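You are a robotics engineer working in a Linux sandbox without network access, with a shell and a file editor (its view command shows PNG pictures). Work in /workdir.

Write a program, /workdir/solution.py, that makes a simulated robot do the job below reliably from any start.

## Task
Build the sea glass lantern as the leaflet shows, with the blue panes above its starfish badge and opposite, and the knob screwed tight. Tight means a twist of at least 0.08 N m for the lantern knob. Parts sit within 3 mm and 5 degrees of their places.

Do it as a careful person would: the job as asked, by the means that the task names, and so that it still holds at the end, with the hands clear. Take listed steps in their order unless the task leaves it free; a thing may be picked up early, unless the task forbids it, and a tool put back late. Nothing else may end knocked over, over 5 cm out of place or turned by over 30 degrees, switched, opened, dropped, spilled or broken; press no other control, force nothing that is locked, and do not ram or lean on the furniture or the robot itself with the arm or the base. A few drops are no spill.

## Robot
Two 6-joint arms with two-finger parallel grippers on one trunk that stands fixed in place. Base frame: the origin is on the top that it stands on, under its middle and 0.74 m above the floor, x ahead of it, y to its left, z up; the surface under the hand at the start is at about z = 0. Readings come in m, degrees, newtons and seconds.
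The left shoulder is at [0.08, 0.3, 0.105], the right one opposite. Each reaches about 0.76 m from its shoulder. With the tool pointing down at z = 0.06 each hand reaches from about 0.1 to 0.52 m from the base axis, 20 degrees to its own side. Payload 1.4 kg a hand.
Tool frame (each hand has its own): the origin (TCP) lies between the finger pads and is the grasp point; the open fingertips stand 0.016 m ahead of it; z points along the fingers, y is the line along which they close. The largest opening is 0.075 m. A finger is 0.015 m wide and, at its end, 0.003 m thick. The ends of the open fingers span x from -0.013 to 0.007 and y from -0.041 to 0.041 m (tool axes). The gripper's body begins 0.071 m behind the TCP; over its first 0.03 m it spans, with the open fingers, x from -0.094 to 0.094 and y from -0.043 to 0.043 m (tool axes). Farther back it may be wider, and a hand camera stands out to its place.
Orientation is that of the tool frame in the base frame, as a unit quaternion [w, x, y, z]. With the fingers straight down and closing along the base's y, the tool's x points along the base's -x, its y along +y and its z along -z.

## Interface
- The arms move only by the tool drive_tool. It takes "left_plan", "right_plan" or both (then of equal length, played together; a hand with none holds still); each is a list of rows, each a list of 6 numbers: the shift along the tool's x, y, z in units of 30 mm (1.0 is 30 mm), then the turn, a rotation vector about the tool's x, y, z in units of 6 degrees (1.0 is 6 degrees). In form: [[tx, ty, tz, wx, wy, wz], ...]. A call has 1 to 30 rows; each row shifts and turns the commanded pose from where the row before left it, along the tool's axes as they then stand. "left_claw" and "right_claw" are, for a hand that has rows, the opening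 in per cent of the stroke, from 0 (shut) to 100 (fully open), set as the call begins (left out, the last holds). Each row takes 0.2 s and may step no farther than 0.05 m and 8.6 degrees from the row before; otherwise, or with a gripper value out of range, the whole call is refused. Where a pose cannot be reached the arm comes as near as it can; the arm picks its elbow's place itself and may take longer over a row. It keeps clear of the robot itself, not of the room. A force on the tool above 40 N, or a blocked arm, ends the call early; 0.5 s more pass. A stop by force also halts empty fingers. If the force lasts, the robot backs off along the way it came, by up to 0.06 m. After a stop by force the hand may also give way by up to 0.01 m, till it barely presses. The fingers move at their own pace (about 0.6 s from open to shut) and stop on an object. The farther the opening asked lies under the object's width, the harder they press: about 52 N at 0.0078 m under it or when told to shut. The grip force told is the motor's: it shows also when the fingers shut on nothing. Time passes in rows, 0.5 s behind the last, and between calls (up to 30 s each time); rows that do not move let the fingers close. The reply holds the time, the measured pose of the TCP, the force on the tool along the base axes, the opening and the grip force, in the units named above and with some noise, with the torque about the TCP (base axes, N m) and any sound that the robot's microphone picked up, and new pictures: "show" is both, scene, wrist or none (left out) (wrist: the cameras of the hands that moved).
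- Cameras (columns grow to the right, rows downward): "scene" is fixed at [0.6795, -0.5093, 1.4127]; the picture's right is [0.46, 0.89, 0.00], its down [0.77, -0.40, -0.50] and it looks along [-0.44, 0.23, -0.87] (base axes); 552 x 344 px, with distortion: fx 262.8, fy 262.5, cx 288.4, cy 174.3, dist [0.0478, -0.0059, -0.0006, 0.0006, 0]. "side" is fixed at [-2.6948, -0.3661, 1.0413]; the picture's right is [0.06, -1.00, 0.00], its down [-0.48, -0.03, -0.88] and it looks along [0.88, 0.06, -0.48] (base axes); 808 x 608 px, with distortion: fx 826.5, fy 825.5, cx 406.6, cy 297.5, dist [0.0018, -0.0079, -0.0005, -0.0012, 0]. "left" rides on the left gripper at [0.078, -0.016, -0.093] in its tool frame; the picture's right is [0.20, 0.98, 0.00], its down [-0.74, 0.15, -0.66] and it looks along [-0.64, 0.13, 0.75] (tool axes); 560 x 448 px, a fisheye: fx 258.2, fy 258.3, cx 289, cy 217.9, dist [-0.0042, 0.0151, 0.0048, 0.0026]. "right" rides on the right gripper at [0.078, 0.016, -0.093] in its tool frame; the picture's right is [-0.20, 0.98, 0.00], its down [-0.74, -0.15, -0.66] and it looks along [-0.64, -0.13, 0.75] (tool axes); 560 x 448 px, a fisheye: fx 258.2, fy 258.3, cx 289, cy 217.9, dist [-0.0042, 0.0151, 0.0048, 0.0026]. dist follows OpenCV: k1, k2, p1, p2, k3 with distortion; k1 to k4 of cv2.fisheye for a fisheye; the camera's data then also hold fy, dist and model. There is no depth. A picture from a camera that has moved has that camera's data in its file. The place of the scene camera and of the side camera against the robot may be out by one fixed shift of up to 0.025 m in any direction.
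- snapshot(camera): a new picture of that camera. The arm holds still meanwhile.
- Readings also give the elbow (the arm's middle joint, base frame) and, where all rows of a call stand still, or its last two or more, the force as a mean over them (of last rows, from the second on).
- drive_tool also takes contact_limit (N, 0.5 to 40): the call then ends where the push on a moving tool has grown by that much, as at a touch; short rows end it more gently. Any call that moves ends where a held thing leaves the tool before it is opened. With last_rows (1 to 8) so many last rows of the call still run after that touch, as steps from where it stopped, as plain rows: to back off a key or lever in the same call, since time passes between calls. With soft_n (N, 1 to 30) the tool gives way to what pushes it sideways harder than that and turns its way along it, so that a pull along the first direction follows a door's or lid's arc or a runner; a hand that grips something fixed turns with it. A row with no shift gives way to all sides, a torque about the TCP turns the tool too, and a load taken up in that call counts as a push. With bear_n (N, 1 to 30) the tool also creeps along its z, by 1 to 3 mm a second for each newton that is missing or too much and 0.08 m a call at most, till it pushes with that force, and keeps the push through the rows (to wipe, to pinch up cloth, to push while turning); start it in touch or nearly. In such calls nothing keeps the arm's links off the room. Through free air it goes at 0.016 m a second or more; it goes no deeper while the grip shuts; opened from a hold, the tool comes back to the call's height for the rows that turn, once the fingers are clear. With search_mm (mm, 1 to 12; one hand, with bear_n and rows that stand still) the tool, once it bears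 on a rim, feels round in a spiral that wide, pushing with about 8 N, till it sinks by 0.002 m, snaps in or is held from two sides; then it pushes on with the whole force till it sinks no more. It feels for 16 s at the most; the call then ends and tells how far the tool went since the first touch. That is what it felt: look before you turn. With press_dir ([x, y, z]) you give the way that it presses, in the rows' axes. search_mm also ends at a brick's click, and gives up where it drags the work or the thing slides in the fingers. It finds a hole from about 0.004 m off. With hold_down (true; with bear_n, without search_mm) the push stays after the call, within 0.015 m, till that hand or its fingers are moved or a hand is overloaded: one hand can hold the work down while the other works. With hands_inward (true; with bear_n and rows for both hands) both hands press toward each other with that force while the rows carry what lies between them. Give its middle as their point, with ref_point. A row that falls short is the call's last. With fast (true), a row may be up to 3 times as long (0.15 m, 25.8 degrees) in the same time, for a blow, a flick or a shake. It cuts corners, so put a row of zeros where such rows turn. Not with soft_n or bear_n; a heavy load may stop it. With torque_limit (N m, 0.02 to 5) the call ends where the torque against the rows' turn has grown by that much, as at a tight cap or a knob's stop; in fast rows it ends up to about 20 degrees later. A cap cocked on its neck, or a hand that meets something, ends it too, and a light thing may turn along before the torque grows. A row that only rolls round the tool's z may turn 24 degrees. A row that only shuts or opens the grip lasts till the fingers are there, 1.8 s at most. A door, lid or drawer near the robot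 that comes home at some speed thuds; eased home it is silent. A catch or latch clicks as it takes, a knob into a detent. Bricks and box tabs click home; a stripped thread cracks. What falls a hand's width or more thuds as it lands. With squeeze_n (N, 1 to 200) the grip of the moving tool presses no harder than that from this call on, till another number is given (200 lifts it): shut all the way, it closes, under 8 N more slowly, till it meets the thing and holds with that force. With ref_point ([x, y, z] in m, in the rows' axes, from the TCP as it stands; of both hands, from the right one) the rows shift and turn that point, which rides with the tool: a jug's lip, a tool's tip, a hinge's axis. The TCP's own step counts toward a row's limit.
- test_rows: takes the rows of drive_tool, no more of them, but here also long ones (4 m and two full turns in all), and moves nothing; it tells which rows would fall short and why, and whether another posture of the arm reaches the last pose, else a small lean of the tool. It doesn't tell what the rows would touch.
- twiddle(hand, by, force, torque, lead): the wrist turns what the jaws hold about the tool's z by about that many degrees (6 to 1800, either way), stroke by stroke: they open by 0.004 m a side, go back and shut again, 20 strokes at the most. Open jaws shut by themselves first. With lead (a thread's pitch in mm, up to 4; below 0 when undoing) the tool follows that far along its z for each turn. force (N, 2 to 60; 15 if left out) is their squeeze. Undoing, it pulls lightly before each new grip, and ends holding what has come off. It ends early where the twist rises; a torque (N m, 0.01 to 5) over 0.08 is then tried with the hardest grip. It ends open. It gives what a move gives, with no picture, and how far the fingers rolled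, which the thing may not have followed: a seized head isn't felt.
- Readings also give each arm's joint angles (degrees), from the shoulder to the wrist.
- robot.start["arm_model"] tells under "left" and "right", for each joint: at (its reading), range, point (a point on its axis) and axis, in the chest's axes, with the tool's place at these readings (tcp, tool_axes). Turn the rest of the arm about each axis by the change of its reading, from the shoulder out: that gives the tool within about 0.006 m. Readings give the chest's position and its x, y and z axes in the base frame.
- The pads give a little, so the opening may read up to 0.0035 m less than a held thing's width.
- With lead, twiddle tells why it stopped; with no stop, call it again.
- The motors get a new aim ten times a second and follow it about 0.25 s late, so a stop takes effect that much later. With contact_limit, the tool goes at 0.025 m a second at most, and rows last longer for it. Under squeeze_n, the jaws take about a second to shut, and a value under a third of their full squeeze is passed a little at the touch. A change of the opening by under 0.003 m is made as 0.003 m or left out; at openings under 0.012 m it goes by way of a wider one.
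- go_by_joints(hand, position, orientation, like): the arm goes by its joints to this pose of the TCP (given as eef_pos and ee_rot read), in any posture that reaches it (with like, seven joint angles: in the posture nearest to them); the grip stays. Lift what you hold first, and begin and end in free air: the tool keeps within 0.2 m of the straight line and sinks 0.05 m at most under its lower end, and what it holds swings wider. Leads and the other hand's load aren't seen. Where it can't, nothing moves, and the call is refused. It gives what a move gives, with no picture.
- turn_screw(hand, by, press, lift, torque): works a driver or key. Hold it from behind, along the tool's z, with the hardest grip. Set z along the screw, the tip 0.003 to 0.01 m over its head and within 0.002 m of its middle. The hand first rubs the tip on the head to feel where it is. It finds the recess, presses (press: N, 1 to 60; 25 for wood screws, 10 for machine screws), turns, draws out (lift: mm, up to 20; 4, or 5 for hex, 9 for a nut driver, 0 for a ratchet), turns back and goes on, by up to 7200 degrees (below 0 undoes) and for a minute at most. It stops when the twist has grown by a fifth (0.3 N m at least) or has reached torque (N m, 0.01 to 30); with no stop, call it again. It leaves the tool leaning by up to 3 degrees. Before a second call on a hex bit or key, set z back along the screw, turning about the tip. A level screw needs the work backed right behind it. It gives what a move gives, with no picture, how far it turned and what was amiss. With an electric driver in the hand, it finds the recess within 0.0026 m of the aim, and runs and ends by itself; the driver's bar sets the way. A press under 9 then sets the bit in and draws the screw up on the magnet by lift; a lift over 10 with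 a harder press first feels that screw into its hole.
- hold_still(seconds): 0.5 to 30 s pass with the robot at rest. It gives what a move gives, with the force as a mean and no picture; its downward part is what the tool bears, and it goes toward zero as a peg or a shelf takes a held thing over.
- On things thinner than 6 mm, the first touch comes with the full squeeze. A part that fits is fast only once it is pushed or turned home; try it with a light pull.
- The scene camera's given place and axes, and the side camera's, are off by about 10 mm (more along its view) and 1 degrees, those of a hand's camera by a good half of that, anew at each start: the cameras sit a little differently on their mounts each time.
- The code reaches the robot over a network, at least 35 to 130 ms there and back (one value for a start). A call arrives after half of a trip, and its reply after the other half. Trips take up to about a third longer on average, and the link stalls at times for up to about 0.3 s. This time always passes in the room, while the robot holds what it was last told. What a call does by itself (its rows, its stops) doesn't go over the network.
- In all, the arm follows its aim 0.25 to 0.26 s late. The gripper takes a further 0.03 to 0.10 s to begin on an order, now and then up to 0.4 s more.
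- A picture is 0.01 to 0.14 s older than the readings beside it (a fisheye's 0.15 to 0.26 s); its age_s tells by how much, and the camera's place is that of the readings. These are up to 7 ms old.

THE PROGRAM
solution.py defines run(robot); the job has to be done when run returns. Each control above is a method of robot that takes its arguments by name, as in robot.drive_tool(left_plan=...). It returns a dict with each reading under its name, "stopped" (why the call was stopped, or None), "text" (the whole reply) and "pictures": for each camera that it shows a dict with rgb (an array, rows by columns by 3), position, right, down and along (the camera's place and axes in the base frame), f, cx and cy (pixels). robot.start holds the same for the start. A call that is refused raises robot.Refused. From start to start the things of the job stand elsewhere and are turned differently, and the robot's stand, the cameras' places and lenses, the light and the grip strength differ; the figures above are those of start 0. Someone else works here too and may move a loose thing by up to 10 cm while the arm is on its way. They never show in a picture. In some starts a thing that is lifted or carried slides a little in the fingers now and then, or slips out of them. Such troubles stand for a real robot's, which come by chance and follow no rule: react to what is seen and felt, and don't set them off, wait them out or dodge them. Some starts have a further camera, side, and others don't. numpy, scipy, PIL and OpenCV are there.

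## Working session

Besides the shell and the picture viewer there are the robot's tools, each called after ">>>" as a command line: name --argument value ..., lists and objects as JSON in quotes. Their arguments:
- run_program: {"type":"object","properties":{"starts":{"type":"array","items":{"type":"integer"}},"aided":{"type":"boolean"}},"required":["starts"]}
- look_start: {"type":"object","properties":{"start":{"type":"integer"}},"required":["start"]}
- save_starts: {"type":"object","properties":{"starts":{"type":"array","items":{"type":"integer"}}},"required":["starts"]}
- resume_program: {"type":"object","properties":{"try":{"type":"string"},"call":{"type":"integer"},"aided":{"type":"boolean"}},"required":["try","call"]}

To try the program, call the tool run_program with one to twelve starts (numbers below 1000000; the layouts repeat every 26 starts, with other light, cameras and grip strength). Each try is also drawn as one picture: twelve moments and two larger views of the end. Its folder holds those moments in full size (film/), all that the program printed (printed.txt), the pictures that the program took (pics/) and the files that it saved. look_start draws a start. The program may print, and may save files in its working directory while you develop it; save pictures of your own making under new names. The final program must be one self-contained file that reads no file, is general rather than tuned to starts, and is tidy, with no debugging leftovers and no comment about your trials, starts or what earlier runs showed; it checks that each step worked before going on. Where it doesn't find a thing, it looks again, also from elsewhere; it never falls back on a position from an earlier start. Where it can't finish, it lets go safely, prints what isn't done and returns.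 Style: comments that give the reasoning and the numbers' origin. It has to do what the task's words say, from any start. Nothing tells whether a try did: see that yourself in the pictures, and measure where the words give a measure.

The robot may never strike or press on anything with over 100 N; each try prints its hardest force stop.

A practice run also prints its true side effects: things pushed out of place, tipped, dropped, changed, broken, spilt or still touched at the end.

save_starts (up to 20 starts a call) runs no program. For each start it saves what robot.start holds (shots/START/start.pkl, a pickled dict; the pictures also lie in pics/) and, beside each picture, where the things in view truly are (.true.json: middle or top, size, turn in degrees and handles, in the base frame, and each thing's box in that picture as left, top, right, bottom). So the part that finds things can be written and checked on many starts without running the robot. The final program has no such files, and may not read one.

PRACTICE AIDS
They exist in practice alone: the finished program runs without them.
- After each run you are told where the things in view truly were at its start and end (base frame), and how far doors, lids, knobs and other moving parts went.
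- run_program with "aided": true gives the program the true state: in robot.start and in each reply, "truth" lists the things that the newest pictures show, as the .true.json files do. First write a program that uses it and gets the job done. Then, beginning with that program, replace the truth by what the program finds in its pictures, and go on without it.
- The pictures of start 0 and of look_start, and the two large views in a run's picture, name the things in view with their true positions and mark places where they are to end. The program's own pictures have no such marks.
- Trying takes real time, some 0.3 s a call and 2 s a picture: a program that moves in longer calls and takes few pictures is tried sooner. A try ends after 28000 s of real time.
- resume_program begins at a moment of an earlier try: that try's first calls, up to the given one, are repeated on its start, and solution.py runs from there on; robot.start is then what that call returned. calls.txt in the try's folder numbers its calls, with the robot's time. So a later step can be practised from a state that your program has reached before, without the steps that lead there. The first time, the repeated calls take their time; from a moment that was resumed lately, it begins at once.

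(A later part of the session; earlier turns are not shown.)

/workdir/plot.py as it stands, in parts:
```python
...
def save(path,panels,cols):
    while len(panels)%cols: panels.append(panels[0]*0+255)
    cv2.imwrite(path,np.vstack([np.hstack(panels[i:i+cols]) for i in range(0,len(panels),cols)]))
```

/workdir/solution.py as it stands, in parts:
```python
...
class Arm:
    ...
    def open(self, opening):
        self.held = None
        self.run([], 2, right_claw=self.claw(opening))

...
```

```bash
cd /workdir && python lint.py; grep -nE "debug|open\(|pickle|truth|imwrite|\.save\(|print\(" solution.py; echo ---; grep -niE "#.*\b(start [0-9]|starts|earlier run|runs showed|in trials|practice|layout)" solution.py; grep -nE "^(import|from) " solution.py; sed -n 1,22p solution.py; python - <<'E'
import glob
from PIL import Image, ImageDraw
for run in ("065_start1209","064_start1172"):
    fs=sorted(glob.glob(f'runs/{run}/pics/*_right.png'))[12:]
    print(run,len(fs))
    fs=fs[:170]
    W,H,n=118,94,17
    sheet=Image.new('RGB',(W*n,H*((len(fs)+n-1)//n)))
    for i,f in enumerate(fs):
        im=Image.open(f).convert('RGB').crop((110,40,470,328)).resize((W,H))
        ImageDraw.Draw(im).text((1,1),f.split('/')[-1][:3],fill=(255,255,0))
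        sheet.paste(im,(W*(i%n),H*(i//n)))
    sheet.save(f'sheet_{run[-4:]}.png')
E
```

```text
unused attrs []
unused defs []
unused top []
undefined []
long []
1791:    def open(self, opening):
2309:        self.arm.open(handling.open)
2469:        self.arm.open(max(handling.open, self.arm.opening))
2700:            print(f"Not done: the {name} no longer sits in its place")
2704:        print(f"Stopped: {trouble}. Not done:", ", ".join(left + ["tighten the knob"]))
2708:        print(f"The hand may not be clear of the lantern: {trouble}")
---
9:from collections import Counter
10:from contextlib import suppress
11:from functools import cached_property, lru_cache
13:import cv2
14:import numpy as np
15:from scipy.linalg import block_diag
16:from scipy.optimize import lsq_linear
17:from scipy.sparse.csgraph import dijkstra
18:from scipy.spatial import ConvexHull
19:from scipy.spatial.transform import Rotation
"""Builds the sea glass lantern with the right arm, in the leaflet's order: candle holder, candle,
four posts, blue panes (over the badge and opposite), green panes, top frame, roof and knob.

The arm's readings are off by millimetres and degrees, far more than the parts' fits allow. So the
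hand's camera matches the edges of models of the parts, and a filter learns from that where they
are and how the arm errs. Each part is lined up by sight, lowered gently and then checked in its
place. One that has been moved, has slipped or does not sit right is sought again and fitted anew.
"""
from collections import Counter
from contextlib import suppress
from functools import cached_property, lru_cache

import cv2
import numpy as np
from scipy.linalg import block_diag
from scipy.optimize import lsq_linear
from scipy.sparse.csgraph import dijkstra
from scipy.spatial import ConvexHull
from scipy.spatial.transform import Rotation

MM = 0.001
DEG = np.pi / 180
065_start1209 220
064_start1172 215
```

View /workdir/sheet_1209.png

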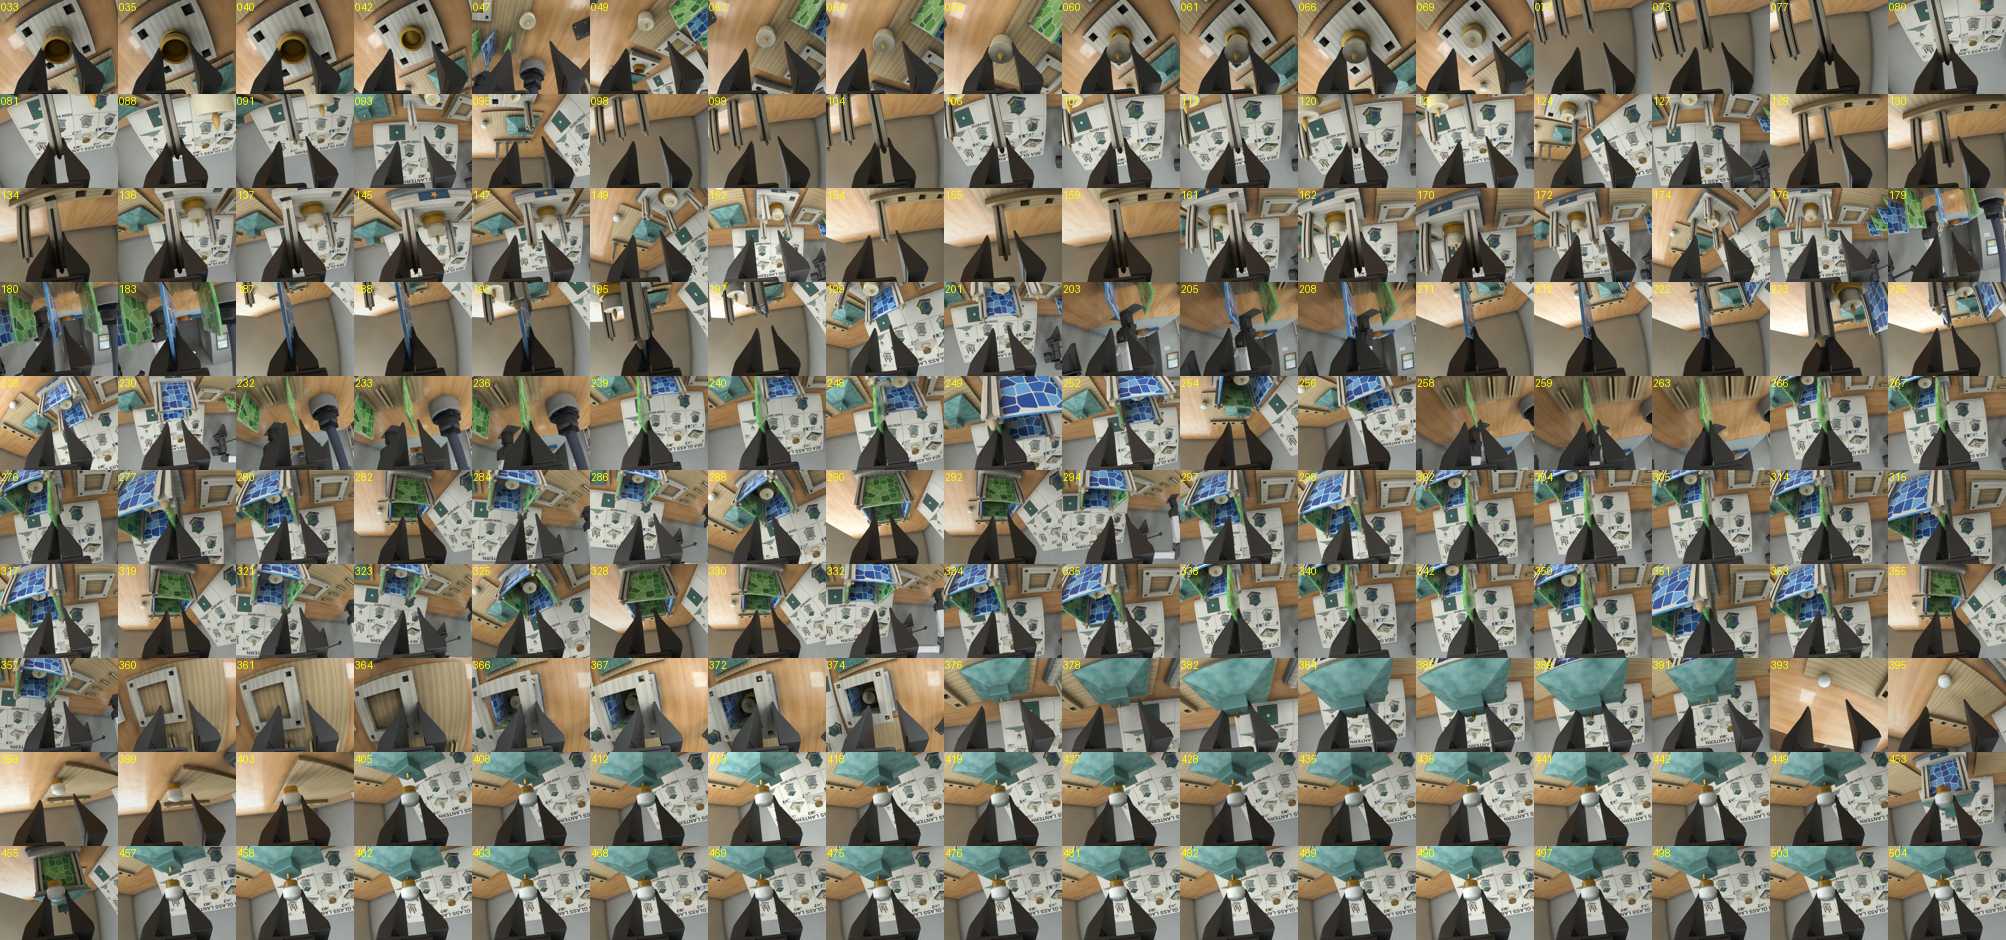

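View /workdir/sheet_1172.png

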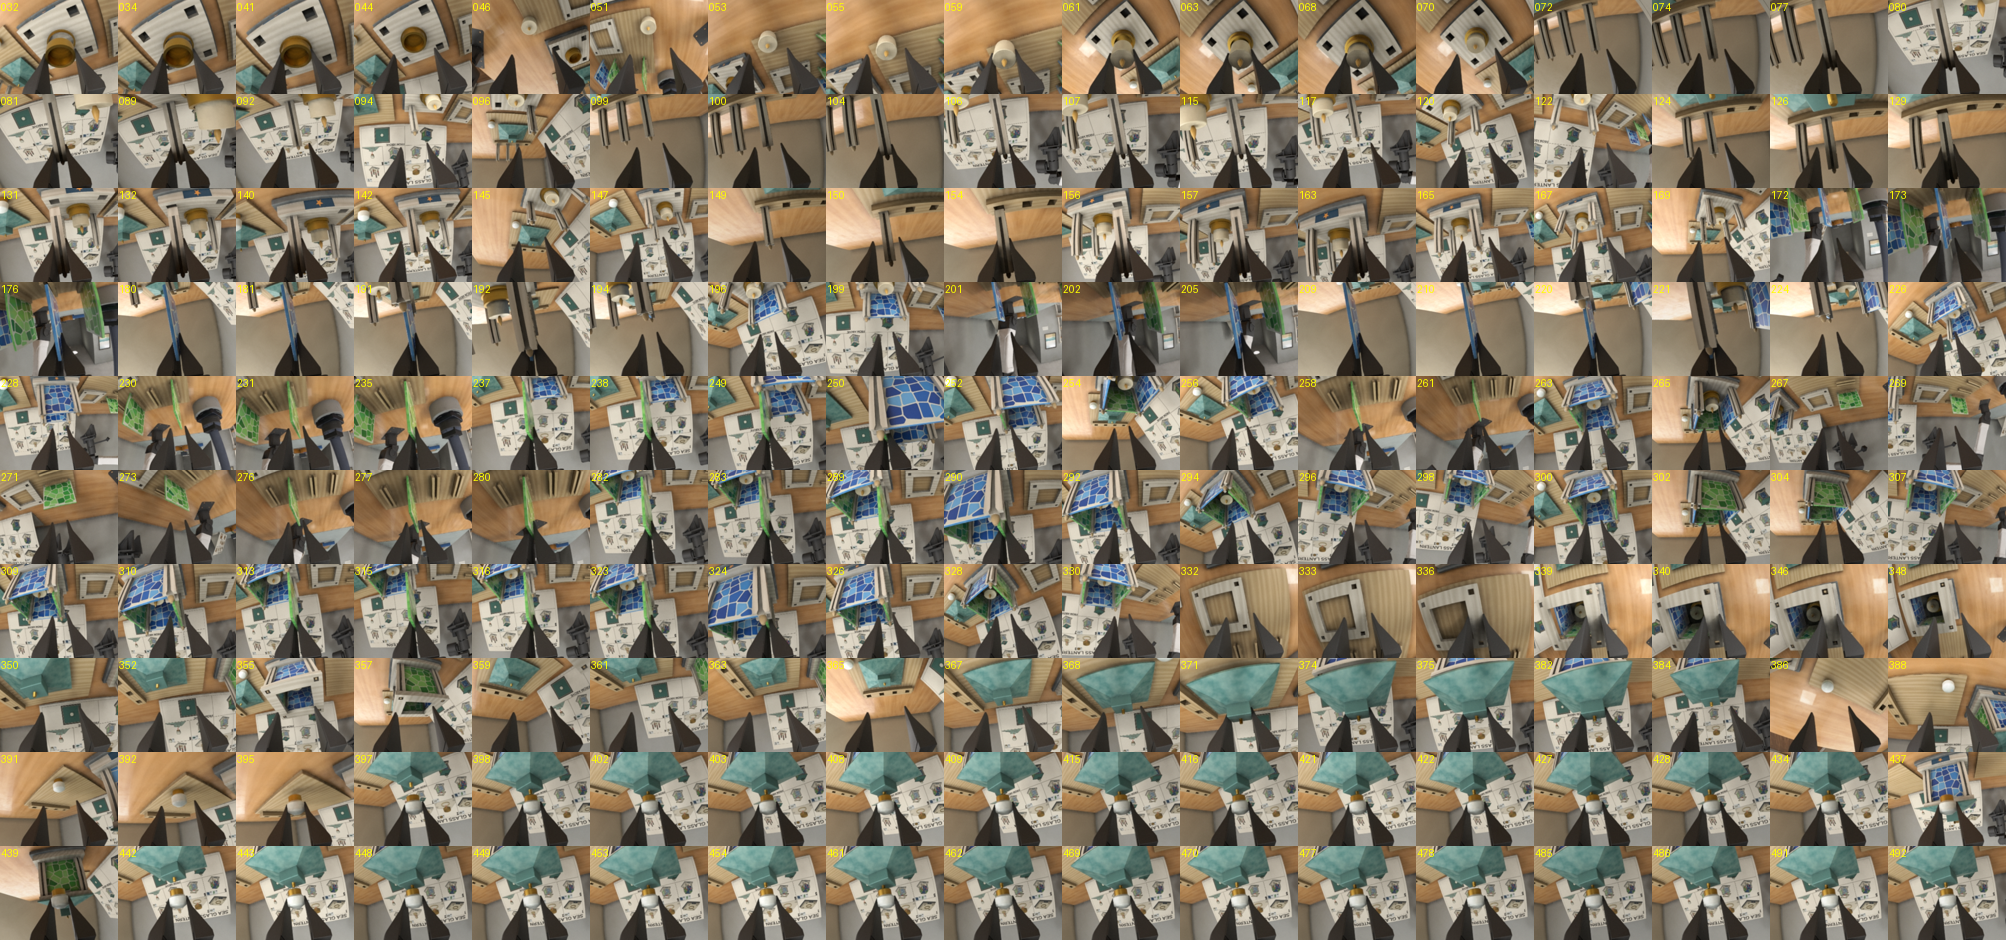

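```bash
cd /workdir && cat src/n_move.py | sed -n 1,260p
```

```text
# ----------------------------------------------------------------------------------------------
# Picking up and putting in. Nothing is forced: the soft wrist would let a pushed part turn in the
# pads, so each part is lined up by sight, and its progress downward tells whether it goes in.
# ----------------------------------------------------------------------------------------------

# Where a part is tried if it does not go in, in steps of 2.5 times its play.
PROBES = np.array([(0, 0), (0, 0), (1, 0), (-1, 0), (0, 1), (0, -1), (1, 1), (-1, -1), (1, -1), (-1, 1)])


class Mover:
    def __init__(self, world, arm):
        self.world, self.arm, self.planner = world, arm, arm.planner
        self.taken = None       # the hold on the part last picked up

    def aside(self, hand, opening):
        """The roomiest straight way for the open hand, from this pose out into free air: poses
        7.5 mm apart, the last one's joint angles, and the least room on the way."""
        planner, best, choice = self.planner, -np.inf, None
        obstacles = planner.obstacles()
        back, distances = -hand[:3, 2], 7.5 * MM * np.arange(1, 15)
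        for k, way in enumerate((back, unit(back + EZ), EZ, unit(back + unit(back * (1, 1, 0))))):
            poses = np.array([shift(*way * distance) @ hand for distance in distances])
            q, reached = planner.solve(poses)
            room = np.where(reached, planner.clearance(q, opening, obstacles), -1)
            least = np.minimum.accumulate(room)
            worth = np.minimum(least, 5 * MM) + 0.3 * np.minimum(room, 20 * MM) \
                - 0.02 * np.abs(distances - 45 * MM) - 0.2 * MM * k
            end = 3 + worth[3:].argmax()
            if worth[end] > best:
                best, choice = worth[end], (poses[:end + 1], q[end], least[end])
        return choice

    def confirm(self, thing, least):
        self.arm.look(*self.world.carriers(thing) or [thing])      # a rack moves with its board
        if thing.fit.seen > 8 and thing.fit.match < least:
            raise Trouble(f"the {thing.name} is not where it was")

    def centre(self, hand):
        """Makes up for what friction has left of a move to this pose of the hand."""
        pads = apply(self.world.tool.pose(), 6 * MM * EZ)      # their middle is ahead of the TCP
        miss = apply(hand, 6 * MM * EZ) - pads
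        debug("grip miss", miss / MM)
        if np.linalg.norm(miss) > 8 * MM:
            raise Trouble("something is in the hand's way")
        if np.abs(miss).max() > 1.5 * MM:
            self.arm.nudge(pads, miss, rest=1)

    def reach(self, thing, handling, hold, least=0.75):
        """Brings the open fingers round a thing, with two looks on the way."""
        arm = self.arm
        arm.travel(self.aside(thing.pose() @ hold, handling.open)[1], handling.open, rest=3, show="wrist")
        self.confirm(thing, least)
        way, _, room = self.aside(thing.pose() @ hold, handling.open)
        if room < 0:
            raise Trouble(f"no room for the fingers at the {thing.name}")
        arm.slide(way[2], rest=3, show="wrist")
        self.confirm(thing, least)
        arm.slide(thing.pose() @ hold, 6 * MM, rest=2)
        self.centre(thing.pose() @ hold)

    def clasp(self, thing, handling, squeeze):
        self.arm.shut(squeeze)
        # The pads give, so the opening reads up to 3.5 mm under the width.
        if not max(handling.width - 5 * MM, handling.width / 2) < self.arm.opening < handling.width + 3 * MM:
            raise Trouble(f"the fingers did not close on the {thing.name}")

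    def pick(self, thing, handling, hold, lift, least):
        arm, world = self.arm, self.world
        self.reach(thing, handling, hold, least)
        self.clasp(thing, handling, handling.squeeze)
        world.jostle(thing.parent)
        askew = spin(wrap(heading(hold[:3, 1]), 90))     # the pads turn it square with themselves
        thing.turn(askew)
        thing.hand_over(world.hand)
        arm.held, arm.grasp = thing, arm.opening
        thing.loosen(in_pads(thing, (0.6, 2, 0.6), (2, 0.5, 2)))
        try:
            arm.slide(shift(z=lift) @ world.tool.pose(), 6 * MM, rest=3, show="wrist", touching=True)
        except Trouble:     # it may still be in its rack, which must not be dragged along
            arm.held = None
            thing.hand_over(None)
            raise
        # Once free, it lies midway between the pads, and flat faces lie flush with them.
        loose = 0.3 if thing.shape.period else 50
        thing.confine(world.hand, inv(hold) @ askew, in_pads(thing, (50, 0.2, 50), (loose, 50, loose)))
        arm.look()
        self.taken = self.hold(thing)
        debug("in hand", to_twist(hold @ thing.local) / np.repeat([MM, DEG], 3), "opening", arm.opening)

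    def hold(self, thing):
        """The hand in the axes of the thing that it holds."""
        return inv(self.world.hand.local @ thing.local)

    def slid(self, thing, hold):
        """Whether the held thing is off an earlier hold by more than 4 mm or 4 degrees."""
        return np.abs(to_twist(inv(hold) @ self.hold(thing)) / np.repeat([MM, DEG], 3)).max() > 4

    def over(self, thing, seat, offset, height):
        """The joint angles that hold the thing this far above where it is clear of its seat. The
        wrist stands as it must at the entry, so only the large joints are left to move."""
        hold = self.hold(thing)
        hand = seat.pose(*offset, seat.entry) @ hold
        q, reached = self.planner.solve(hand[None], leeway=5)
        if not reached[0]:
            raise Trouble(f"the arm cannot hold the {thing.name} over its place")
        return self.planner.raised(self.planner.nearest(hand, q[0]), inv(hold)[:3, 3],
                                   seat.clear - seat.entry + height)

    def arrive(self, thing, handling, seat):
        """Carries the thing to above its seat, and returns the height at which to let go. The arm
        ends a long move up to 8 mm off. A slide in the fingers calls for a new plan."""
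        for _ in range(3):
            cost, let_go = rate_seat(self.planner, thing, seat, handling, self.hold(thing)[None], 4)
            if not np.isfinite(cost.min()):
                raise Trouble(f"the {thing.name} cannot be put in as it is held")
            seat.local, hold = seat.local @ turns_of(thing.shape)[cost.argmin()], self.hold(thing)
            self.arm.travel(self.over(thing, seat, (0, 0), 20 * MM), rest=3, show="wrist")
            self.arm.look(*self.world.carriers(seat.frame))
            debug_miss("arrive", thing, seat)
            if not self.slid(thing, hold):
                break
        group = [] if seat.frame is None else [seat.frame, *self.world.riders(seat.frame)]
        seen = np.array([member.fit.seen for member in group])
        if seen.sum() > 20 and seen @ [member.fit.match for member in group] < 0.55 * seen.sum():
            raise Trouble(f"the {seat.frame.name} is not where it was")
        return let_go[cost.argmin(), 0]

    def nudge_to(self, thing, seat, spot):
        """Nudges the held thing toward a spot above its seat; returns what is left."""
        foot = thing.pose()[:3, 3]
        self.arm.nudge(foot, seat.pose(*spot)[:3, 3] - foot)
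        debug_miss("nudge %.0f" % (spot[2] / MM), thing, seat)
        return seat.miss(thing) - spot

    def hover(self, thing, seat, offset):
        self.arm.follow([self.over(thing, seat, offset, 7 * MM)], 4 * MM, rest=3, show="wrist",
                        touching=True)
        self.arm.look(*self.world.carriers(seat.frame))
        debug_miss("hover", thing, seat)

    def line_up(self, thing, handling, seat, offset):
        """Brings the hovering thing to 2 mm over the entry; False if something is in its way."""
        for height in sorted({seat.clear, seat.entry}, reverse=True):
            for count in range(4):
                miss = self.nudge_to(thing, seat, np.r_[offset, height + 2 * MM])
                if np.abs(miss[:2]).max() < handling.play and miss[2] < 1.2 * MM:
                    break
                if count and miss[2] > 2.5 * MM:
                    return False
        return True

    def lower(self, thing, seat, offset, let_go):
        """Lowers the lined-up thing to the height at which to let go; False if it sticks."""
        for depth in (2 * MM, 6 * MM):
            if depth < seat.entry + 1 * MM:
                miss = self.nudge_to(thing, seat, np.r_[offset, seat.entry - depth])
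                if miss[2] > 3 * MM or np.hypot(*miss[:2]) > 4 * MM:
                    return False
        # A long way has a check half way down. At the end the thing is aimed 1 mm too deep.
        way = seat.entry - let_go
        for height in [seat.entry - 25 * MM] * int(way > 40 * MM) + [let_go - 1 * MM]:
            self.arm.slide(seat.pose(z=height) @ self.hold(thing), 4 * MM, rest=3, show="wrist",
                           touching=True)
            self.world.jostle(seat.frame)
            self.arm.look()
            debug_miss("down %.0f" % (height / MM), thing, seat)
            miss = seat.miss(thing)
            if miss[2] - height > np.clip(way / 2, 4 * MM, 10 * MM) + 1 * MM \
                    or seat.entry and (np.hypot(*miss[:2]) > 5 * MM or seat.skew(thing) > 5):
                return False
        return True

    def draw_out(self, thing, seat):
        self.world.jostle(seat.frame)
        if seat.miss(thing)[2] < seat.clear - 8 * MM:
            self.arm.slide(seat.pose(z=seat.clear + 2 * MM) @ self.hold(thing), 5 * MM, touching=True)

    def back_off(self, thing, seat):
        """Takes a thing that is still held well clear of its seat, at last with the wrist as it is."""
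        if self.arm.held:
            with suppress(Trouble):
                self.draw_out(thing, seat)
        if self.arm.held:
            rise = max(seat.clear + 15 * MM - seat.miss(thing)[2], 0)
            self.arm.follow([self.planner.raised(self.world.tool.q, inv(self.hold(thing))[:3, 3], rise)],
                            4 * MM, touching=True)

    def put(self, thing, handling, seat, trials=6, goes_in=None):
        """Puts the held thing into its seat, and draws the hand back."""
        let_go, hold = self.arrive(thing, handling, seat), self.hold(thing)
        try:
            for offset in 2.5 * handling.play * PROBES[:trials]:
                debug("TRIAL", offset / MM)
                self.hover(thing, seat, offset)
                if self.slid(thing, hold):      # a part that has met a rim turns in the pads
                    let_go, hold = self.arrive(thing, handling, seat), self.hold(thing)
                    self.hover(thing, seat, offset)
                if self.line_up(thing, handling, seat, offset) \
                        and (goes_in or self.lower)(thing, seat, offset, let_go):
                    break
                self.draw_out(thing, seat)
            else:
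                raise Trouble(f"the {thing.name} does not go in")
        except Trouble:
            self.back_off(thing, seat)
            raise
        self.arm.open(handling.open)
        if seat.entry:
            thing.put(seat.frame, seat.local, slack(thing, 0.8, 0.8))
        else:
            thing.hand_over(seat.frame)
            thing.loosen(slack(thing, 2, 2))
        self.withdraw()
        self.world.jostle(seat.frame)
        self.arm.look(thing)
        debug_miss("left", thing, seat)

    def withdraw(self):
        self.arm.slide(self.aside(self.world.tool.pose(), self.arm.opening)[0][-1], rest=3, show="wrist")
```

```bash
cd /workdir && sed -n 1,135p src/o_job.py; sed -n '/def steps/,$p' src/o_job.py | sed -n 15,75p; grep -n "^KNOB" -A4 src/*.py
```

```text
# ----------------------------------------------------------------------------------------------
# The job, in the leaflet's order.
# ----------------------------------------------------------------------------------------------

DETOUR = 25         # what it costs to lay a part down and grip it anew
TRIES = 10          # for each step
TWIST = 0.11        # N m: the 0.08 asked for, and the noise of the torque reading


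class Job:
    def __init__(self, robot):
        self.world = World(robot.start)
        self.planner = Planner(self.world, robot.start)
        self.arm = Arm(robot, self.world, self.planner)
        self.mover = Mover(self.world, self.arm)
        self.kit = None
        self.random = np.random.default_rng(0)
        self.todo, self.fitted = [], []

    # Choosing grips, and places to lay a part down.

    def free_spots(self, thing):
        """The two roomiest level places within easy reach, between the arm's foot and the kit."""
        world, foot = self.world, self.world.chain.points[0]
        x, y = np.meshgrid(*[np.arange(-0.4, 0.4, 0.015)] * 2)
        spots = np.c_[x.ravel(), y.ravel(), 0 * x.ravel()] + foot * (1, 1, 0)
        known = ConvexHull(np.vstack([foot] + [apply(top.pose(), top.shape.corners)
                                               for top, _, _ in world.floors])[:, :2]).equations
        spots = spots[(spots[:, :2] @ known[:, :2].T + known[:, 2]).max(1) < -20 * MM]
        spots[:, 2] = world.floor(spots)
        radius = thing.shape.radius
        steps = np.ptp([world.floor(spots + (radius + 10 * MM) * rot(EZ * a * DEG)[:, 0])
                        for a in range(0, 360, 30)] + [spots[:, 2]], axis=0)
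        spots = spots[(steps == 0) & (spots[:, 2] <= BOARD * MM)]
        room = np.min([shape.distance(apply(inv(T), spots + (0, 0, 0.06)))
                       for shape, T in self.planner.fixed], 0) - 0.04
        for other in set(world.things) - {thing}:
            points = apply(other.pose(), other.shape.cloud)
            points = thin(points[other.shape.loose | (points[:, 2] > (BOARD + 4) * MM), :2], 10 * MM)
            room = np.minimum(room, np.linalg.norm(spots[:, None, :2] - points, axis=2).min(1, initial=1))
        reach = np.linalg.norm((spots - foot)[:, :2], axis=1)
        worth = np.minimum(room - radius, 0.07) - 0.4 * np.abs(reach - 0.29)
        worth[room < radius + 15 * MM] = -np.inf
        chosen = []
        while len(chosen) < 2 and np.isfinite(worth).any():
            chosen.append(spots[worth.argmax()])
            worth[np.linalg.norm(spots - chosen[-1], axis=1) < 0.08] = -np.inf
        return chosen

    def rests(self, thing, handling, unsteady=False):
        """Where a part can be laid down: in its empty racks, or on free spots. Low over the table
        the hand turns a part by 80 degrees at most, so a round one may have to be let go unsteady,
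        at 20 or 110 degrees, from where it tips upright or onto its side."""
        rests, shape = [], thing.shape
        tilts = {POST: (90,), PANE: ()}.get(handling, shape.tilts[:2])
        if unsteady:
            tilts = () if shape.period else (20, 110) + shape.tilts[2:]
        elif handling in (POST, PANE):
            name, seats, depth = ("post", POST_SEATS, 16) if handling is POST else ("pane", PANE_SEATS, 14)
            rests = [Seat(self.kit.racks[name], local, depth) for local in seats]
            others = [other for other in self.world.things if other is not thing and other.shape.loose]
            rests = [rest for rest in rests
                     if all(np.linalg.norm(rest.miss(other)) > 25 * MM for other in others)]
        poses = [shape.resting(yaw, tilt) for tilt in tilts
                 for yaw in range(0, 360 if tilt % 180 else max(shape.period, 1), 30)]
        return rests + [Seat(None, shift(*spot) @ T) for spot in self.free_spots(thing) for T in poses]

    def choose(self, thing, handling, seat, failures):
        """The grip to take, how far to lift, and where to go then: to the seat, or to a rest from
        which there is a grip for the seat. After failures the costs are mixed up, so that the same
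        is not tried again, and the margins are smaller."""
        planner, grips, leeway = self.planner, handling.grips, min(failures, 3)

        def rate(goal):
            return rate_seat(planner, thing, goal, handling, grips, leeway)[0].min(0)

        if not thing.shape.period:      # a round part's y axis is taken level
            thing.turn(spin(heading(thing.pose()[2, :2])))
        miss, lift = seat.miss(thing), handling.lift
        if np.hypot(*miss[:2]) < 20 * MM:       # it is stuck on the way into its seat
            lift = max(lift, seat.clear + 4 * MM - miss[2])
        start = rate_grips(planner, thing, thing.pose(), handling, grips, leeway, lift)[0]
        end = np.where(handling.final, rate(seat), np.inf)
        costs = handling.costs + 2 * failures * self.random.random(len(grips))
        stops, goals, turns = [start.min(0), end], [None, seat], turns_of(thing.shape)
        # Rests are weighed if the direct way is dear, and unsteady ones if there is no other.
        reserves = [(2 * DETOUR, False), (10 * DETOUR, True)]
        for _ in range(40):
            stops[0] = start.min(0)
            legs = np.array(stops)[:, None] + stops + costs
            length, after = dijkstra(legs.min(2) + DETOUR, indices=1, return_predecessors=True)
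            if reserves and length[0] > reserves[0][0]:
                goals += self.rests(thing, handling, reserves.pop(0)[1])
                stops += map(rate, goals[len(stops):])
                continue
            if not np.isfinite(length[0]):
                break
            k = legs[0, after[0]].argmin()
            turn = start[:, k].argmin()
            room = self.mover.aside(thing.pose() @ turns[turn] @ grips[k], handling.open)[2]
            if room > (1 - leeway / 3) * MM:
                debug("choose", thing.name, "cost %.1f" % (length[0] - DETOUR), "tilt %.0f" % (angle_between(grips[k][:3, 2], -EZ) * np.sign(grips[k][0, 2])), "height %.0f x %.0f" % (grips[k][2, 3] / MM, grips[k][0, 3] / MM), "goal", after[0], goals[after[0]].pose()[:3, 2:].T.ravel().round(2))
                thing.turn(turns[turn])
                return grips[k], lift, goals[after[0]]
            start[turn, k] = np.inf
        raise Trouble(f"the hand finds no way to take the {thing.name} to its place")

    def park(self, thing, handling):
        """Lays the held part down where that is easiest. If the fingers stand out beyond it, it
        has to be let go a little above the table."""
        for gap in (0, 4 * MM, 9 * MM):
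            hold = self.mover.hold(thing)[None]
            rests = [Seat(None, shift(z=gap) @ rest.local) if gap else rest
                     for rest in self.rests(thing, handling) if not (gap and rest.frame)]
            costs = np.array([rate_seat(self.planner, thing, rest, handling, hold, 2)[0].min()
                              for rest in rests])
            for k in np.argsort(costs)[:min(2, np.isfinite(costs).sum())]:
                with suppress(Trouble):
                    self.mover.put(thing, handling, rests[k])
                if not self.arm.held:
                    return
        raise Trouble(f"no place to lay the {thing.name} down")

    def take_out(self, thing, handling):
        """Takes a part out of a tight spot by whatever grip fits, and lays it down in the open.
        A square one may be gripped somewhat askew."""
        tight, turns = handling.tight, turns_of(thing.shape)
        rolls = np.array([0, -20, 20] if thing.shape.period else [0])
        grips = np.concatenate([spin(roll) @ tight.grips for roll in rolls])
        costs = rate_grips(self.planner, thing, thing.pose(), tight, grips, 2, tight.lift)[0]
        costs += np.add.outer(np.abs(rolls) / 10, tight.costs).ravel() + 3 * self.random.random(costs.shape)
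        for turn, k in zip(*np.unravel_index(np.argsort(costs, None)[:40], costs.shape)):
            hand = thing.pose() @ turns[turn] @ grips[k]
        steps += [(posts, POST, seat) for seat in outward(sockets)[::-1]]
        # A pane has to pass between the posts' pins before it meets their grooves.
        for colour, turns in (("blue", (0, 180)), ("green", (90, 270))):
            slots = [Seat(base, spin(turn) @ shift(0, -PITCH * MM, DECK * MM), entry=95, clear=105, drop=50)
                     for turn in turns]
            panes = outward(pane for pane in kit.panes if colour in pane.name)
            steps += [(panes, PANE, seat) for seat in outward(slots)[::-1]]
        return steps + [([kit.frame], FRAME, Seat(base, shift(z=127 * MM), entry=10)),
                        ([kit.roof], ROOF, Seat(base, shift(z=129 * MM), entry=8)),
                        ([kit.knob], KNOB, Seat(kit.roof, shift(z=(CAP + 7.5) * MM), entry=2.5))]

    def handiest(self, parts, handling, seat):
        """The first of some like parts that the hand has a way for."""
        for thing in parts[:-1]:
            with suppress(Trouble):
                self.choose(thing, handling, seat, 0)
                return thing
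        return parts[-1]

    def find_kit(self):
        self.kit = Kit(self.world, self.arm)
        self.todo = self.steps()

    def build(self):
        while self.todo:
            parts, handling, seat = self.todo[0]
            thing = self.handiest(parts, handling, seat)
            self.fit(thing, handling, seat)
            parts.remove(thing)
            self.fitted.append((thing, self.todo.pop(0)[2]))
            debug_save(self, str(13 - len(self.todo)))
        self.tighten()

    def astray(self):
        """The parts under the knob that a last look from two sides finds out of place."""
        self.kit.inspect(self.kit.base)
        debug("last look", *["%s %.0f %.2f %.1f %.1f;" % (t.name.split()[-1], t.fit.seen, t.fit.match, np.linalg.norm(s.miss(t, t.shape.middle)) / MM, s.skew(t)) for t, s in self.fitted])
        return [thing.name for thing, seat in self.fitted[:-1]
                if not seat.holds(thing) or thing.fit.seen > 15 and thing.fit.match < 0.4]

    def leave(self):
        """Lays down what is still held, and takes the hand well clear of the lantern."""
        arm, thing = self.arm, self.arm.held
        if thing:
            handling = self.todo[0][1]
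            with suppress(Trouble):
                self.park(thing, handling)
            if arm.held:        # then straight down, till it bears on something
                height = apply(thing.pose(), thing.shape.corners)[:, 2].min()
                with suppress(Trouble):
                    arm.slide(shift(z=-height) @ self.world.tool.pose(), 5 * MM, contact_limit=8)
                thing.hand_over(None)
                self.release(handling)
        if self.kit:
            self.kit.survey(SURVEY[:1])


def run(robot):
    job = Job(robot)
    try:
        job.find_kit()
src/m_grip.py:66:KNOB = Handling(knob_shape(), [(grip(tilt, 9), abs(tilt - 35) / 15) for tilt in range(20, 66, 5)],
src/m_grip.py-67-                turning_grips(19), width=27.5, gap=26, squeeze=20, lift=15, play=0.6,
src/m_grip.py-68-                tight=tight_grips((16, 22), (0, 3, 5)))
src/m_grip.py-69-
src/m_grip.py-70-
```

```bash
cd /workdir && sed -n 135,300p src/o_job.py | sed -n '1,/def sweep/p'; cat build.py | head -50; cat sum.py | head -30; grep -n "def debug_miss" -A14 src/z_debug.py; grep -n "def debug_save" -A22 src/z_debug.py
```

```text
            hand = thing.pose() @ turns[turn] @ grips[k]
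            if np.isfinite(costs[turn, k]) and self.mover.aside(hand, tight.open)[2] > 0:
                debug("take out", thing.name, "cost %.1f" % costs[turn, k], "grip", grips[k][:3].round(3).tolist())
                thing.turn(turns[turn])
                self.mover.pick(thing, tight, grips[k], tight.lift, 0.6)
                self.park(thing, handling)
                return

    # Fitting one part.

    def seated(self, thing, seat):
        """Whether the last picture shows the part in its seat."""
        return thing in self.world.things and not self.arm.held \
            and thing.fit.seen > 8 and thing.fit.match > 0.7 and seat.holds(thing)

    def release(self, handling):
        self.arm.open(max(handling.open, self.arm.opening))
        with suppress(Trouble):
            self.mover.withdraw()

    def recover(self, thing, handling, seat, count):
        """Looks for where things are now. A part that is still held is by turns tried as it is and
        gripped anew; the latter first if it has slid in the fingers."""
        arm, kit = self.arm, self.kit
        if not arm.held:
            self.release(handling)
        kit.refind(kit.base)
        if arm.held and count % 2 == self.mover.slid(thing, self.mover.taken):
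            self.park(thing, handling)
        if not arm.held:
            if thing.parent in kit.racks.values():
                kit.refind(thing.parent)
            kit.refind(thing, [seat.pose()])

    def bring(self, thing, handling, seat, failures):
        """Takes a part to its seat, laying it down on the way as often as its grips need."""
        for _ in range(5):
            goal = seat
            if not self.arm.held:
                try:
                    hold, lift, goal = self.choose(thing, handling, seat, failures)
                except Trouble:
                    if handling.tight and failures > 1:
                        self.take_out(thing, handling)
                    raise
                self.mover.pick(thing, handling, hold, lift, 0.6 if failures else 0.75)
            self.mover.put(thing, handling, goal, 6 + 2 * failures,
                           self.catches if goal.frame is self.kit.roof else None)
            if goal is seat:
                break
            self.kit.refind(thing)
        # A post or a pane can wedge a centimetre short of home, which shows only from the side.
        if handling in (POST, PANE) or not self.seated(thing, seat):
            self.kit.inspect(thing)
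            debug_miss("inspected", thing, seat)
        if not self.seated(thing, seat):
            raise Trouble("it does not sit in its place")

    def fit(self, thing, handling, seat):
        debug("=====", thing.name)
        for count in range(TRIES):
            try:
                if count:
                    self.recover(thing, handling, seat, count)
                elif thing.shape.radius < SMALL:
                    self.kit.refind(thing)      # how a small part lies shows only from near by
                if not self.seated(thing, seat):
                    self.bring(thing, handling, seat, count)
                thing.hand_over(seat.frame)
                return
            except Trouble as trouble:
                debug("TROUBLE", trouble)
                reason = trouble
        raise Trouble(f"{thing.name}: {reason}")

    # The knob.

    def knob_height(self):
        """Looks, and tells how far the knob is over the roof's cap."""
        knob, roof = self.kit.knob, self.kit.roof
        roof.loosen(slack(roof, (1, 1, 0.3), (0.3, 0.3, 1)))        # its play in the frame
        self.world.jostle(roof)
        self.arm.look(roof)
        return (inv(roof.pose()) @ knob.pose())[2, 3] - CAP * MM

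    def catches(self, knob, seat, offset, _):
        """Sets the knob on the stud. If the thread has caught, a light pull lifts the roof too."""
        mover, roof = self.mover, self.kit.roof
        mover.nudge_to(knob, seat, np.r_[offset, -0.5 * MM])
        debug("landed", self.knob_height() / MM)
        resting, before = roof.local, seat.pose(z=-0.5 * MM)
        mover.nudge_to(knob, seat, np.r_[offset, 6 * MM])
        roof.loosen(slack(roof, (0.5, 0.5, 3), 1.5))
        height = self.knob_height()
        debug("pulled", height / MM, "roof", (roof.local[2, 3] - resting[2, 3]) / MM)
        roof.put(self.kit.base, resting, slack(roof, 0.5, 0.3))
        # It stands 7.5 mm high in the thread and 10 mm on the stud. Cocked, it only hooks on.
        if height > 9 * MM or seat.skew(knob) > 8:
            return False
        self.arm.nudge(knob.pose()[:3, 3], (before - knob.pose())[:3, 3])
        return True

    def sweep(self):
"""build.py [final|extra.py ...]: joins src/[a-y]_*.py into solution.py"""
import glob,sys,re
text=''.join(open(f).read() for f in sorted(glob.glob('/workdir/src/[a-y]_*.py')))
if sys.argv[1:]==['final']:
    text=''.join(l for l in text.splitlines(True) if not re.match(r'\s*debug(_\w+)?\(',l))
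else:
    text+=open('/workdir/src/z_debug.py').read()+''.join('\n\n'+open(f).read() for f in sys.argv[1:])
compile(text,'solution.py','exec')
open('/workdir/solution.py','w').write(text)
print(len(text.splitlines()),'lines')
"""sum.py NNN : digest of the logs of one run_program call"""
import sys,glob,re
for d in sorted(glob.glob('runs/%03d_*'%int(sys.argv[1])),key=lambda d:int(d.split('start')[1])):
    s=int(d.split('start')[1]);out='';t=0;n=0;call=0;fmax=0;strokes=[]
    def flush():
        global out,n
        if n>1: out+='x%d'%n
        n=0
    for l in open(d+'/log.txt'):
        m=re.match(r'  #(\d+) t(\d+) .*F \[(.*?)\]',l)
        if m:
            call,t=int(m[1]),int(m[2]);f=sum(float(x)**2 for x in m[3].split())**.5
            if f>16: out+=' <%dN#%d>'%(f,call)
        elif l.startswith('====='): flush();out+=' '+l.split()[-1][:3]
        elif l.startswith('TRIAL'): n+=1
        elif l.startswith('choose') and ' goal 1 ' not in l: flush();out+='(rest)'
        elif l.startswith('TROUBLE'): flush();out+=' [#%d %s]'%(call,l[8:].strip().replace('the ','')[:48])
        elif l.startswith('refind') and float(l.split('moved')[1].split()[0])>12: out+=' {%s}'%l[7:].strip()
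        elif l.startswith('stroke'): strokes.append(l)
        elif l.startswith(('GAVE','DONE')): flush();out+=' '+l.strip()[:60]
    if strokes: out+=' strokes %d last %s'%(len(strokes),' '.join('%s/%s'%(x.split()[3],x.split()[5]) for x in strokes[-4:]))
    p=open(d+'/printed.txt').read() if glob.glob(d+'/printed.txt') else ''
    if 'Traceback' in p or 'Error' in p: out+=' ERR '+p.strip()[-300:]
    print('%d(L%d) t%d:'%(s,s%26,t),out)
71:def debug_miss(tag, thing, seat):
72-    T, H = thing.belief.relation(seat.frame, thing)
73-    R = rotvec(T[:3, :3] @ seat.local[:3, :3].T) / DEG
74-    debug("ST", tag, (seat.miss(thing) / MM).round(1), R.round(1), "sd", (np.sqrt(np.diag(H @ thing.belief.cov @ H.T)) / MM)[:3].round(1))
75-
76-
77-def debug_wide(thing, fit, wide, scale):
78-    print(_count[1] + 1, thing.name.split()[-1], "held" if thing.parent is not None and thing.parent.name == "hand" else "free", scale, "seen %.0f match %.2f %.2f score %.1f %.1f" % (fit.seen, fit.match, wide.match, fit.score, wide.score),
79-          (to_twist(inv(fit.pose) @ wide.pose) / np.repeat([MM, DEG], 3)).round(1), "TAKEN" * bool(wide.match > max(0.7, fit.match) and wide.score > 1.05 * fit.score + 4), file=open("wide.txt", "a"))
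80-
81-
82:def debug_misses(fit, misses):
83-    fit.misses = misses
45:def debug_save(job, name):
46-    import pickle
47-    class P(pickle.Pickler):
48-        def persistent_id(self, o):
49-            if o is job.arm.robot:
50-                return "robot"
51-            if isinstance(o, type) and globals().get(o.__name__) is o and o.__module__ == __name__:
52-                return o.__name__
53-        def reducer_override(self, o):
54-            if not isinstance(o, type) and type(o).__module__ == __name__ and not isinstance(o, Exception):
55-                return object.__new__, (type(o),), o.__dict__
56-            return NotImplemented
57-    P(open("ck_%s.pkl" % name, "wb")).dump((job, _count))
58-    debug("CHECKPOINT", name, "call", _count[0])
59-
60-
61-def debug_load(robot, path):
62-    import pickle
63-    class U(pickle.Unpickler):
64-        def persistent_load(self, k):
65-            return robot if k == "robot" else globals()[k]
66-    job, _count[:] = U(open(path, "rb")).load()
67-    debug("RESUMED", path, "dq", job.world.chain.read(robot.start) - job.world.tool.q)
```

```bash
cd /workdir && python - <<'E'
import glob,json,numpy as np,re
# number of hand pictures taken close over the roof before the strokes begin, per try
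for d in sorted(glob.glob('runs/040_*')+glob.glob('runs/047_*')+glob.glob('runs/064_*')+glob.glob('runs/065_*')):
    L=[l.split() for l in open(d+'/calls.txt') if l[0].isdigit()]
    t=np.array([float(l[1]) for l in L]); k=[l[3] for l in L]
    dt=np.diff(t,prepend=0)
    # strokes: long call (5.3..6.3 s) preceded by three calls of about 2.4 s
    st=[i for i in range(4,len(t)) if 5.2<dt[i]<6.5 and all(2.2<x<2.7 for x in dt[i-3:i])]
    print(d[5:],len(t),'first stroke call',st[0] if st else None,'strokes',len(st),end=' | ')
    if not st: print(); continue
    # runs of drive_tool calls without go_by_joints before the first stroke
    s=''.join('d' if x=='drive_tool' else 'j' for x in k[:st[0]])
    print([len(x) for x in s.split('j') if x][-9:])
E
```

```text
040_start1102 534 first stroke call 378 strokes 20 | [1, 1, 5, 7, 1, 1, 5, 11, 9]
040_start1105 635 first stroke call 479 strokes 20 | [56, 1, 1, 6, 1, 1, 5, 19, 9]
040_start1108 639 first stroke call 483 strokes 20 | [5, 9, 6, 9, 1, 2, 5, 10, 9]
040_start1111 339 first stroke call None strokes 0 | 
040_start1114 500 first stroke call 342 strokes 20 | [5, 11, 5, 8, 1, 2, 5, 11, 9]
040_start1117 733 first stroke call 576 strokes 21 | [52, 1, 1, 9, 1, 1, 5, 59, 10]
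040_start1120 620 first stroke call 464 strokes 20 | [1, 1, 1, 1, 1, 1, 5, 17, 10]
040_start1123 484 first stroke call 328 strokes 20 | [5, 8, 6, 8, 1, 1, 5, 9, 9]
040_start1126 483 first stroke call 309 strokes 20 | [6, 8, 5, 10, 1, 1, 5, 9, 10]
040_start1129 521 first stroke call 364 strokes 20 | [8, 1, 1, 6, 43, 1, 1, 26, 9]
040_start1132 500 first stroke call 344 strokes 20 | [1, 1, 5, 8, 1, 1, 6, 9, 9]
040_start1135 524 first stroke call 366 strokes 20 | [1, 1, 1, 1, 1, 1, 6, 11, 10]
047_start1144 483 first stroke call 334 strokes 19 | [5, 1, 9, 1, 1, 5, 9, 10, 5]
047_start1145 468 first stroke call 312 strokes 20 | [5, 9, 6, 8, 1, 1, 5, 10, 9]
047_start1147 638 first stroke call 474 strokes 20 | [1, 1, 1, 5, 68, 1, 1, 20, 9]
047_start1148 449 first stroke call 292 strokes 20 | [6, 8, 5, 11, 1, 1, 5, 9, 9]
047_start1150 511 first stroke call 354 strokes 20 | [8, 6, 1, 10, 1, 1, 6, 9, 9]
047_start1151 461 first stroke call 305 strokes 20 | [5, 9, 5, 8, 1, 1, 6, 12, 9]
047_start1153 457 first stroke call 301 strokes 20 | [6, 10, 6, 9, 1, 1, 5, 11, 9]
047_start1156 480 first stroke call 323 strokes 19 | [5, 8, 5, 9, 1, 1, 5, 11, 10]
047_start1159 482 first stroke call 326 strokes 20 | [5, 8, 6, 9, 1, 1, 5, 22, 10]
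047_start1162 495 first stroke call 310 strokes 20 | [5, 8, 5, 9, 1, 1, 5, 15, 9]
047_start1164 505 first stroke call 349 strokes 20 | [11, 1, 1, 6, 40, 1, 1, 9, 10]
047_start1167 609 first stroke call 453 strokes 20 | [1, 1, 1, 1, 1, 5, 1, 12, 10]
064_start1170 509 first stroke call 351 strokes 20 | [5, 11, 6, 9, 1, 1, 5, 9, 9]
064_start1172 655 first stroke call 496 strokes 20 | [56, 1, 1, 7, 1, 1, 6, 12, 10]
064_start1174 469 first stroke call 309 strokes 20 | [9, 6, 1, 9, 1, 1, 5, 11, 10]
064_start1176 479 first stroke call 321 strokes 20 | [5, 8, 5, 8, 1, 1, 5, 10, 9]
064_start1178 529 first stroke call 371 strokes 20 | [38, 1, 1, 9, 1, 1, 6, 12, 9]
064_start1180 481 first stroke call 321 strokes 18 | [1, 1, 6, 8, 1, 1, 5, 10, 9]
064_start1182 605 first stroke call 446 strokes 20 | [52, 1, 1, 7, 1, 1, 5, 17, 9]
064_start1184 464 first stroke call 305 strokes 20 | [5, 9, 5, 8, 1, 1, 5, 9, 9]
064_start1186 501 first stroke call 343 strokes 20 | [5, 9, 6, 10, 1, 1, 5, 12, 9]
064_start1188 480 first stroke call 322 strokes 20 | [5, 9, 5, 8, 1, 1, 5, 10, 9]
064_start1190 522 first stroke call 362 strokes 20 | [5, 8, 6, 11, 1, 1, 5, 10, 10]
064_start1192 471 first stroke call 311 strokes 20 | [8, 5, 9, 1, 2, 5, 1, 10, 10]
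065_start1197 469 first stroke call 311 strokes 20 | [5, 9, 6, 10, 1, 1, 6, 20, 9]
065_start1199 587 first stroke call 428 strokes 20 | [3, 1, 1, 1, 1, 5, 1, 16, 10]
065_start1201 454 first stroke call 296 strokes 20 | [5, 8, 5, 10, 1, 1, 5, 11, 9]
065_start1203 513 first stroke call 355 strokes 20 | [9, 1, 1, 5, 42, 1, 1, 9, 9]
065_start1205 466 first stroke call 308 strokes 20 | [6, 9, 5, 9, 1, 1, 6, 21, 9]
065_start1207 260 first stroke call None strokes 0 | 
065_start1209 686 first stroke call 520 strokes 14 | [55, 1, 1, 6, 1, 1, 6, 24, 10]
065_start1211 459 first stroke call 300 strokes 20 | [5, 9, 5, 9, 1, 1, 5, 10, 10]
065_start1213 575 first stroke call 417 strokes 20 | [1, 1, 6, 10, 2, 1, 6, 10, 10]
065_start1215 500 first stroke call 342 strokes 20 | [1, 1, 5, 8, 1, 1, 5, 9, 9]
065_start1217 504 first stroke call 338 strokes 16 | [1, 1, 6, 11, 1, 1, 5, 12, 9]
065_start1219 557 first stroke call 399 strokes 18 | [8, 1, 2, 5, 39, 1, 1, 9, 9]
```

```bash
cd /workdir && cmp solution.py runs/064_start1170/solution.py && cmp solution.py runs/065_start1219/solution.py && python -m py_compile solution.py && echo "solution.py is the file that ran the last 24 tries"
```

```text
solution.py is the file that ran the last 24 tries
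```

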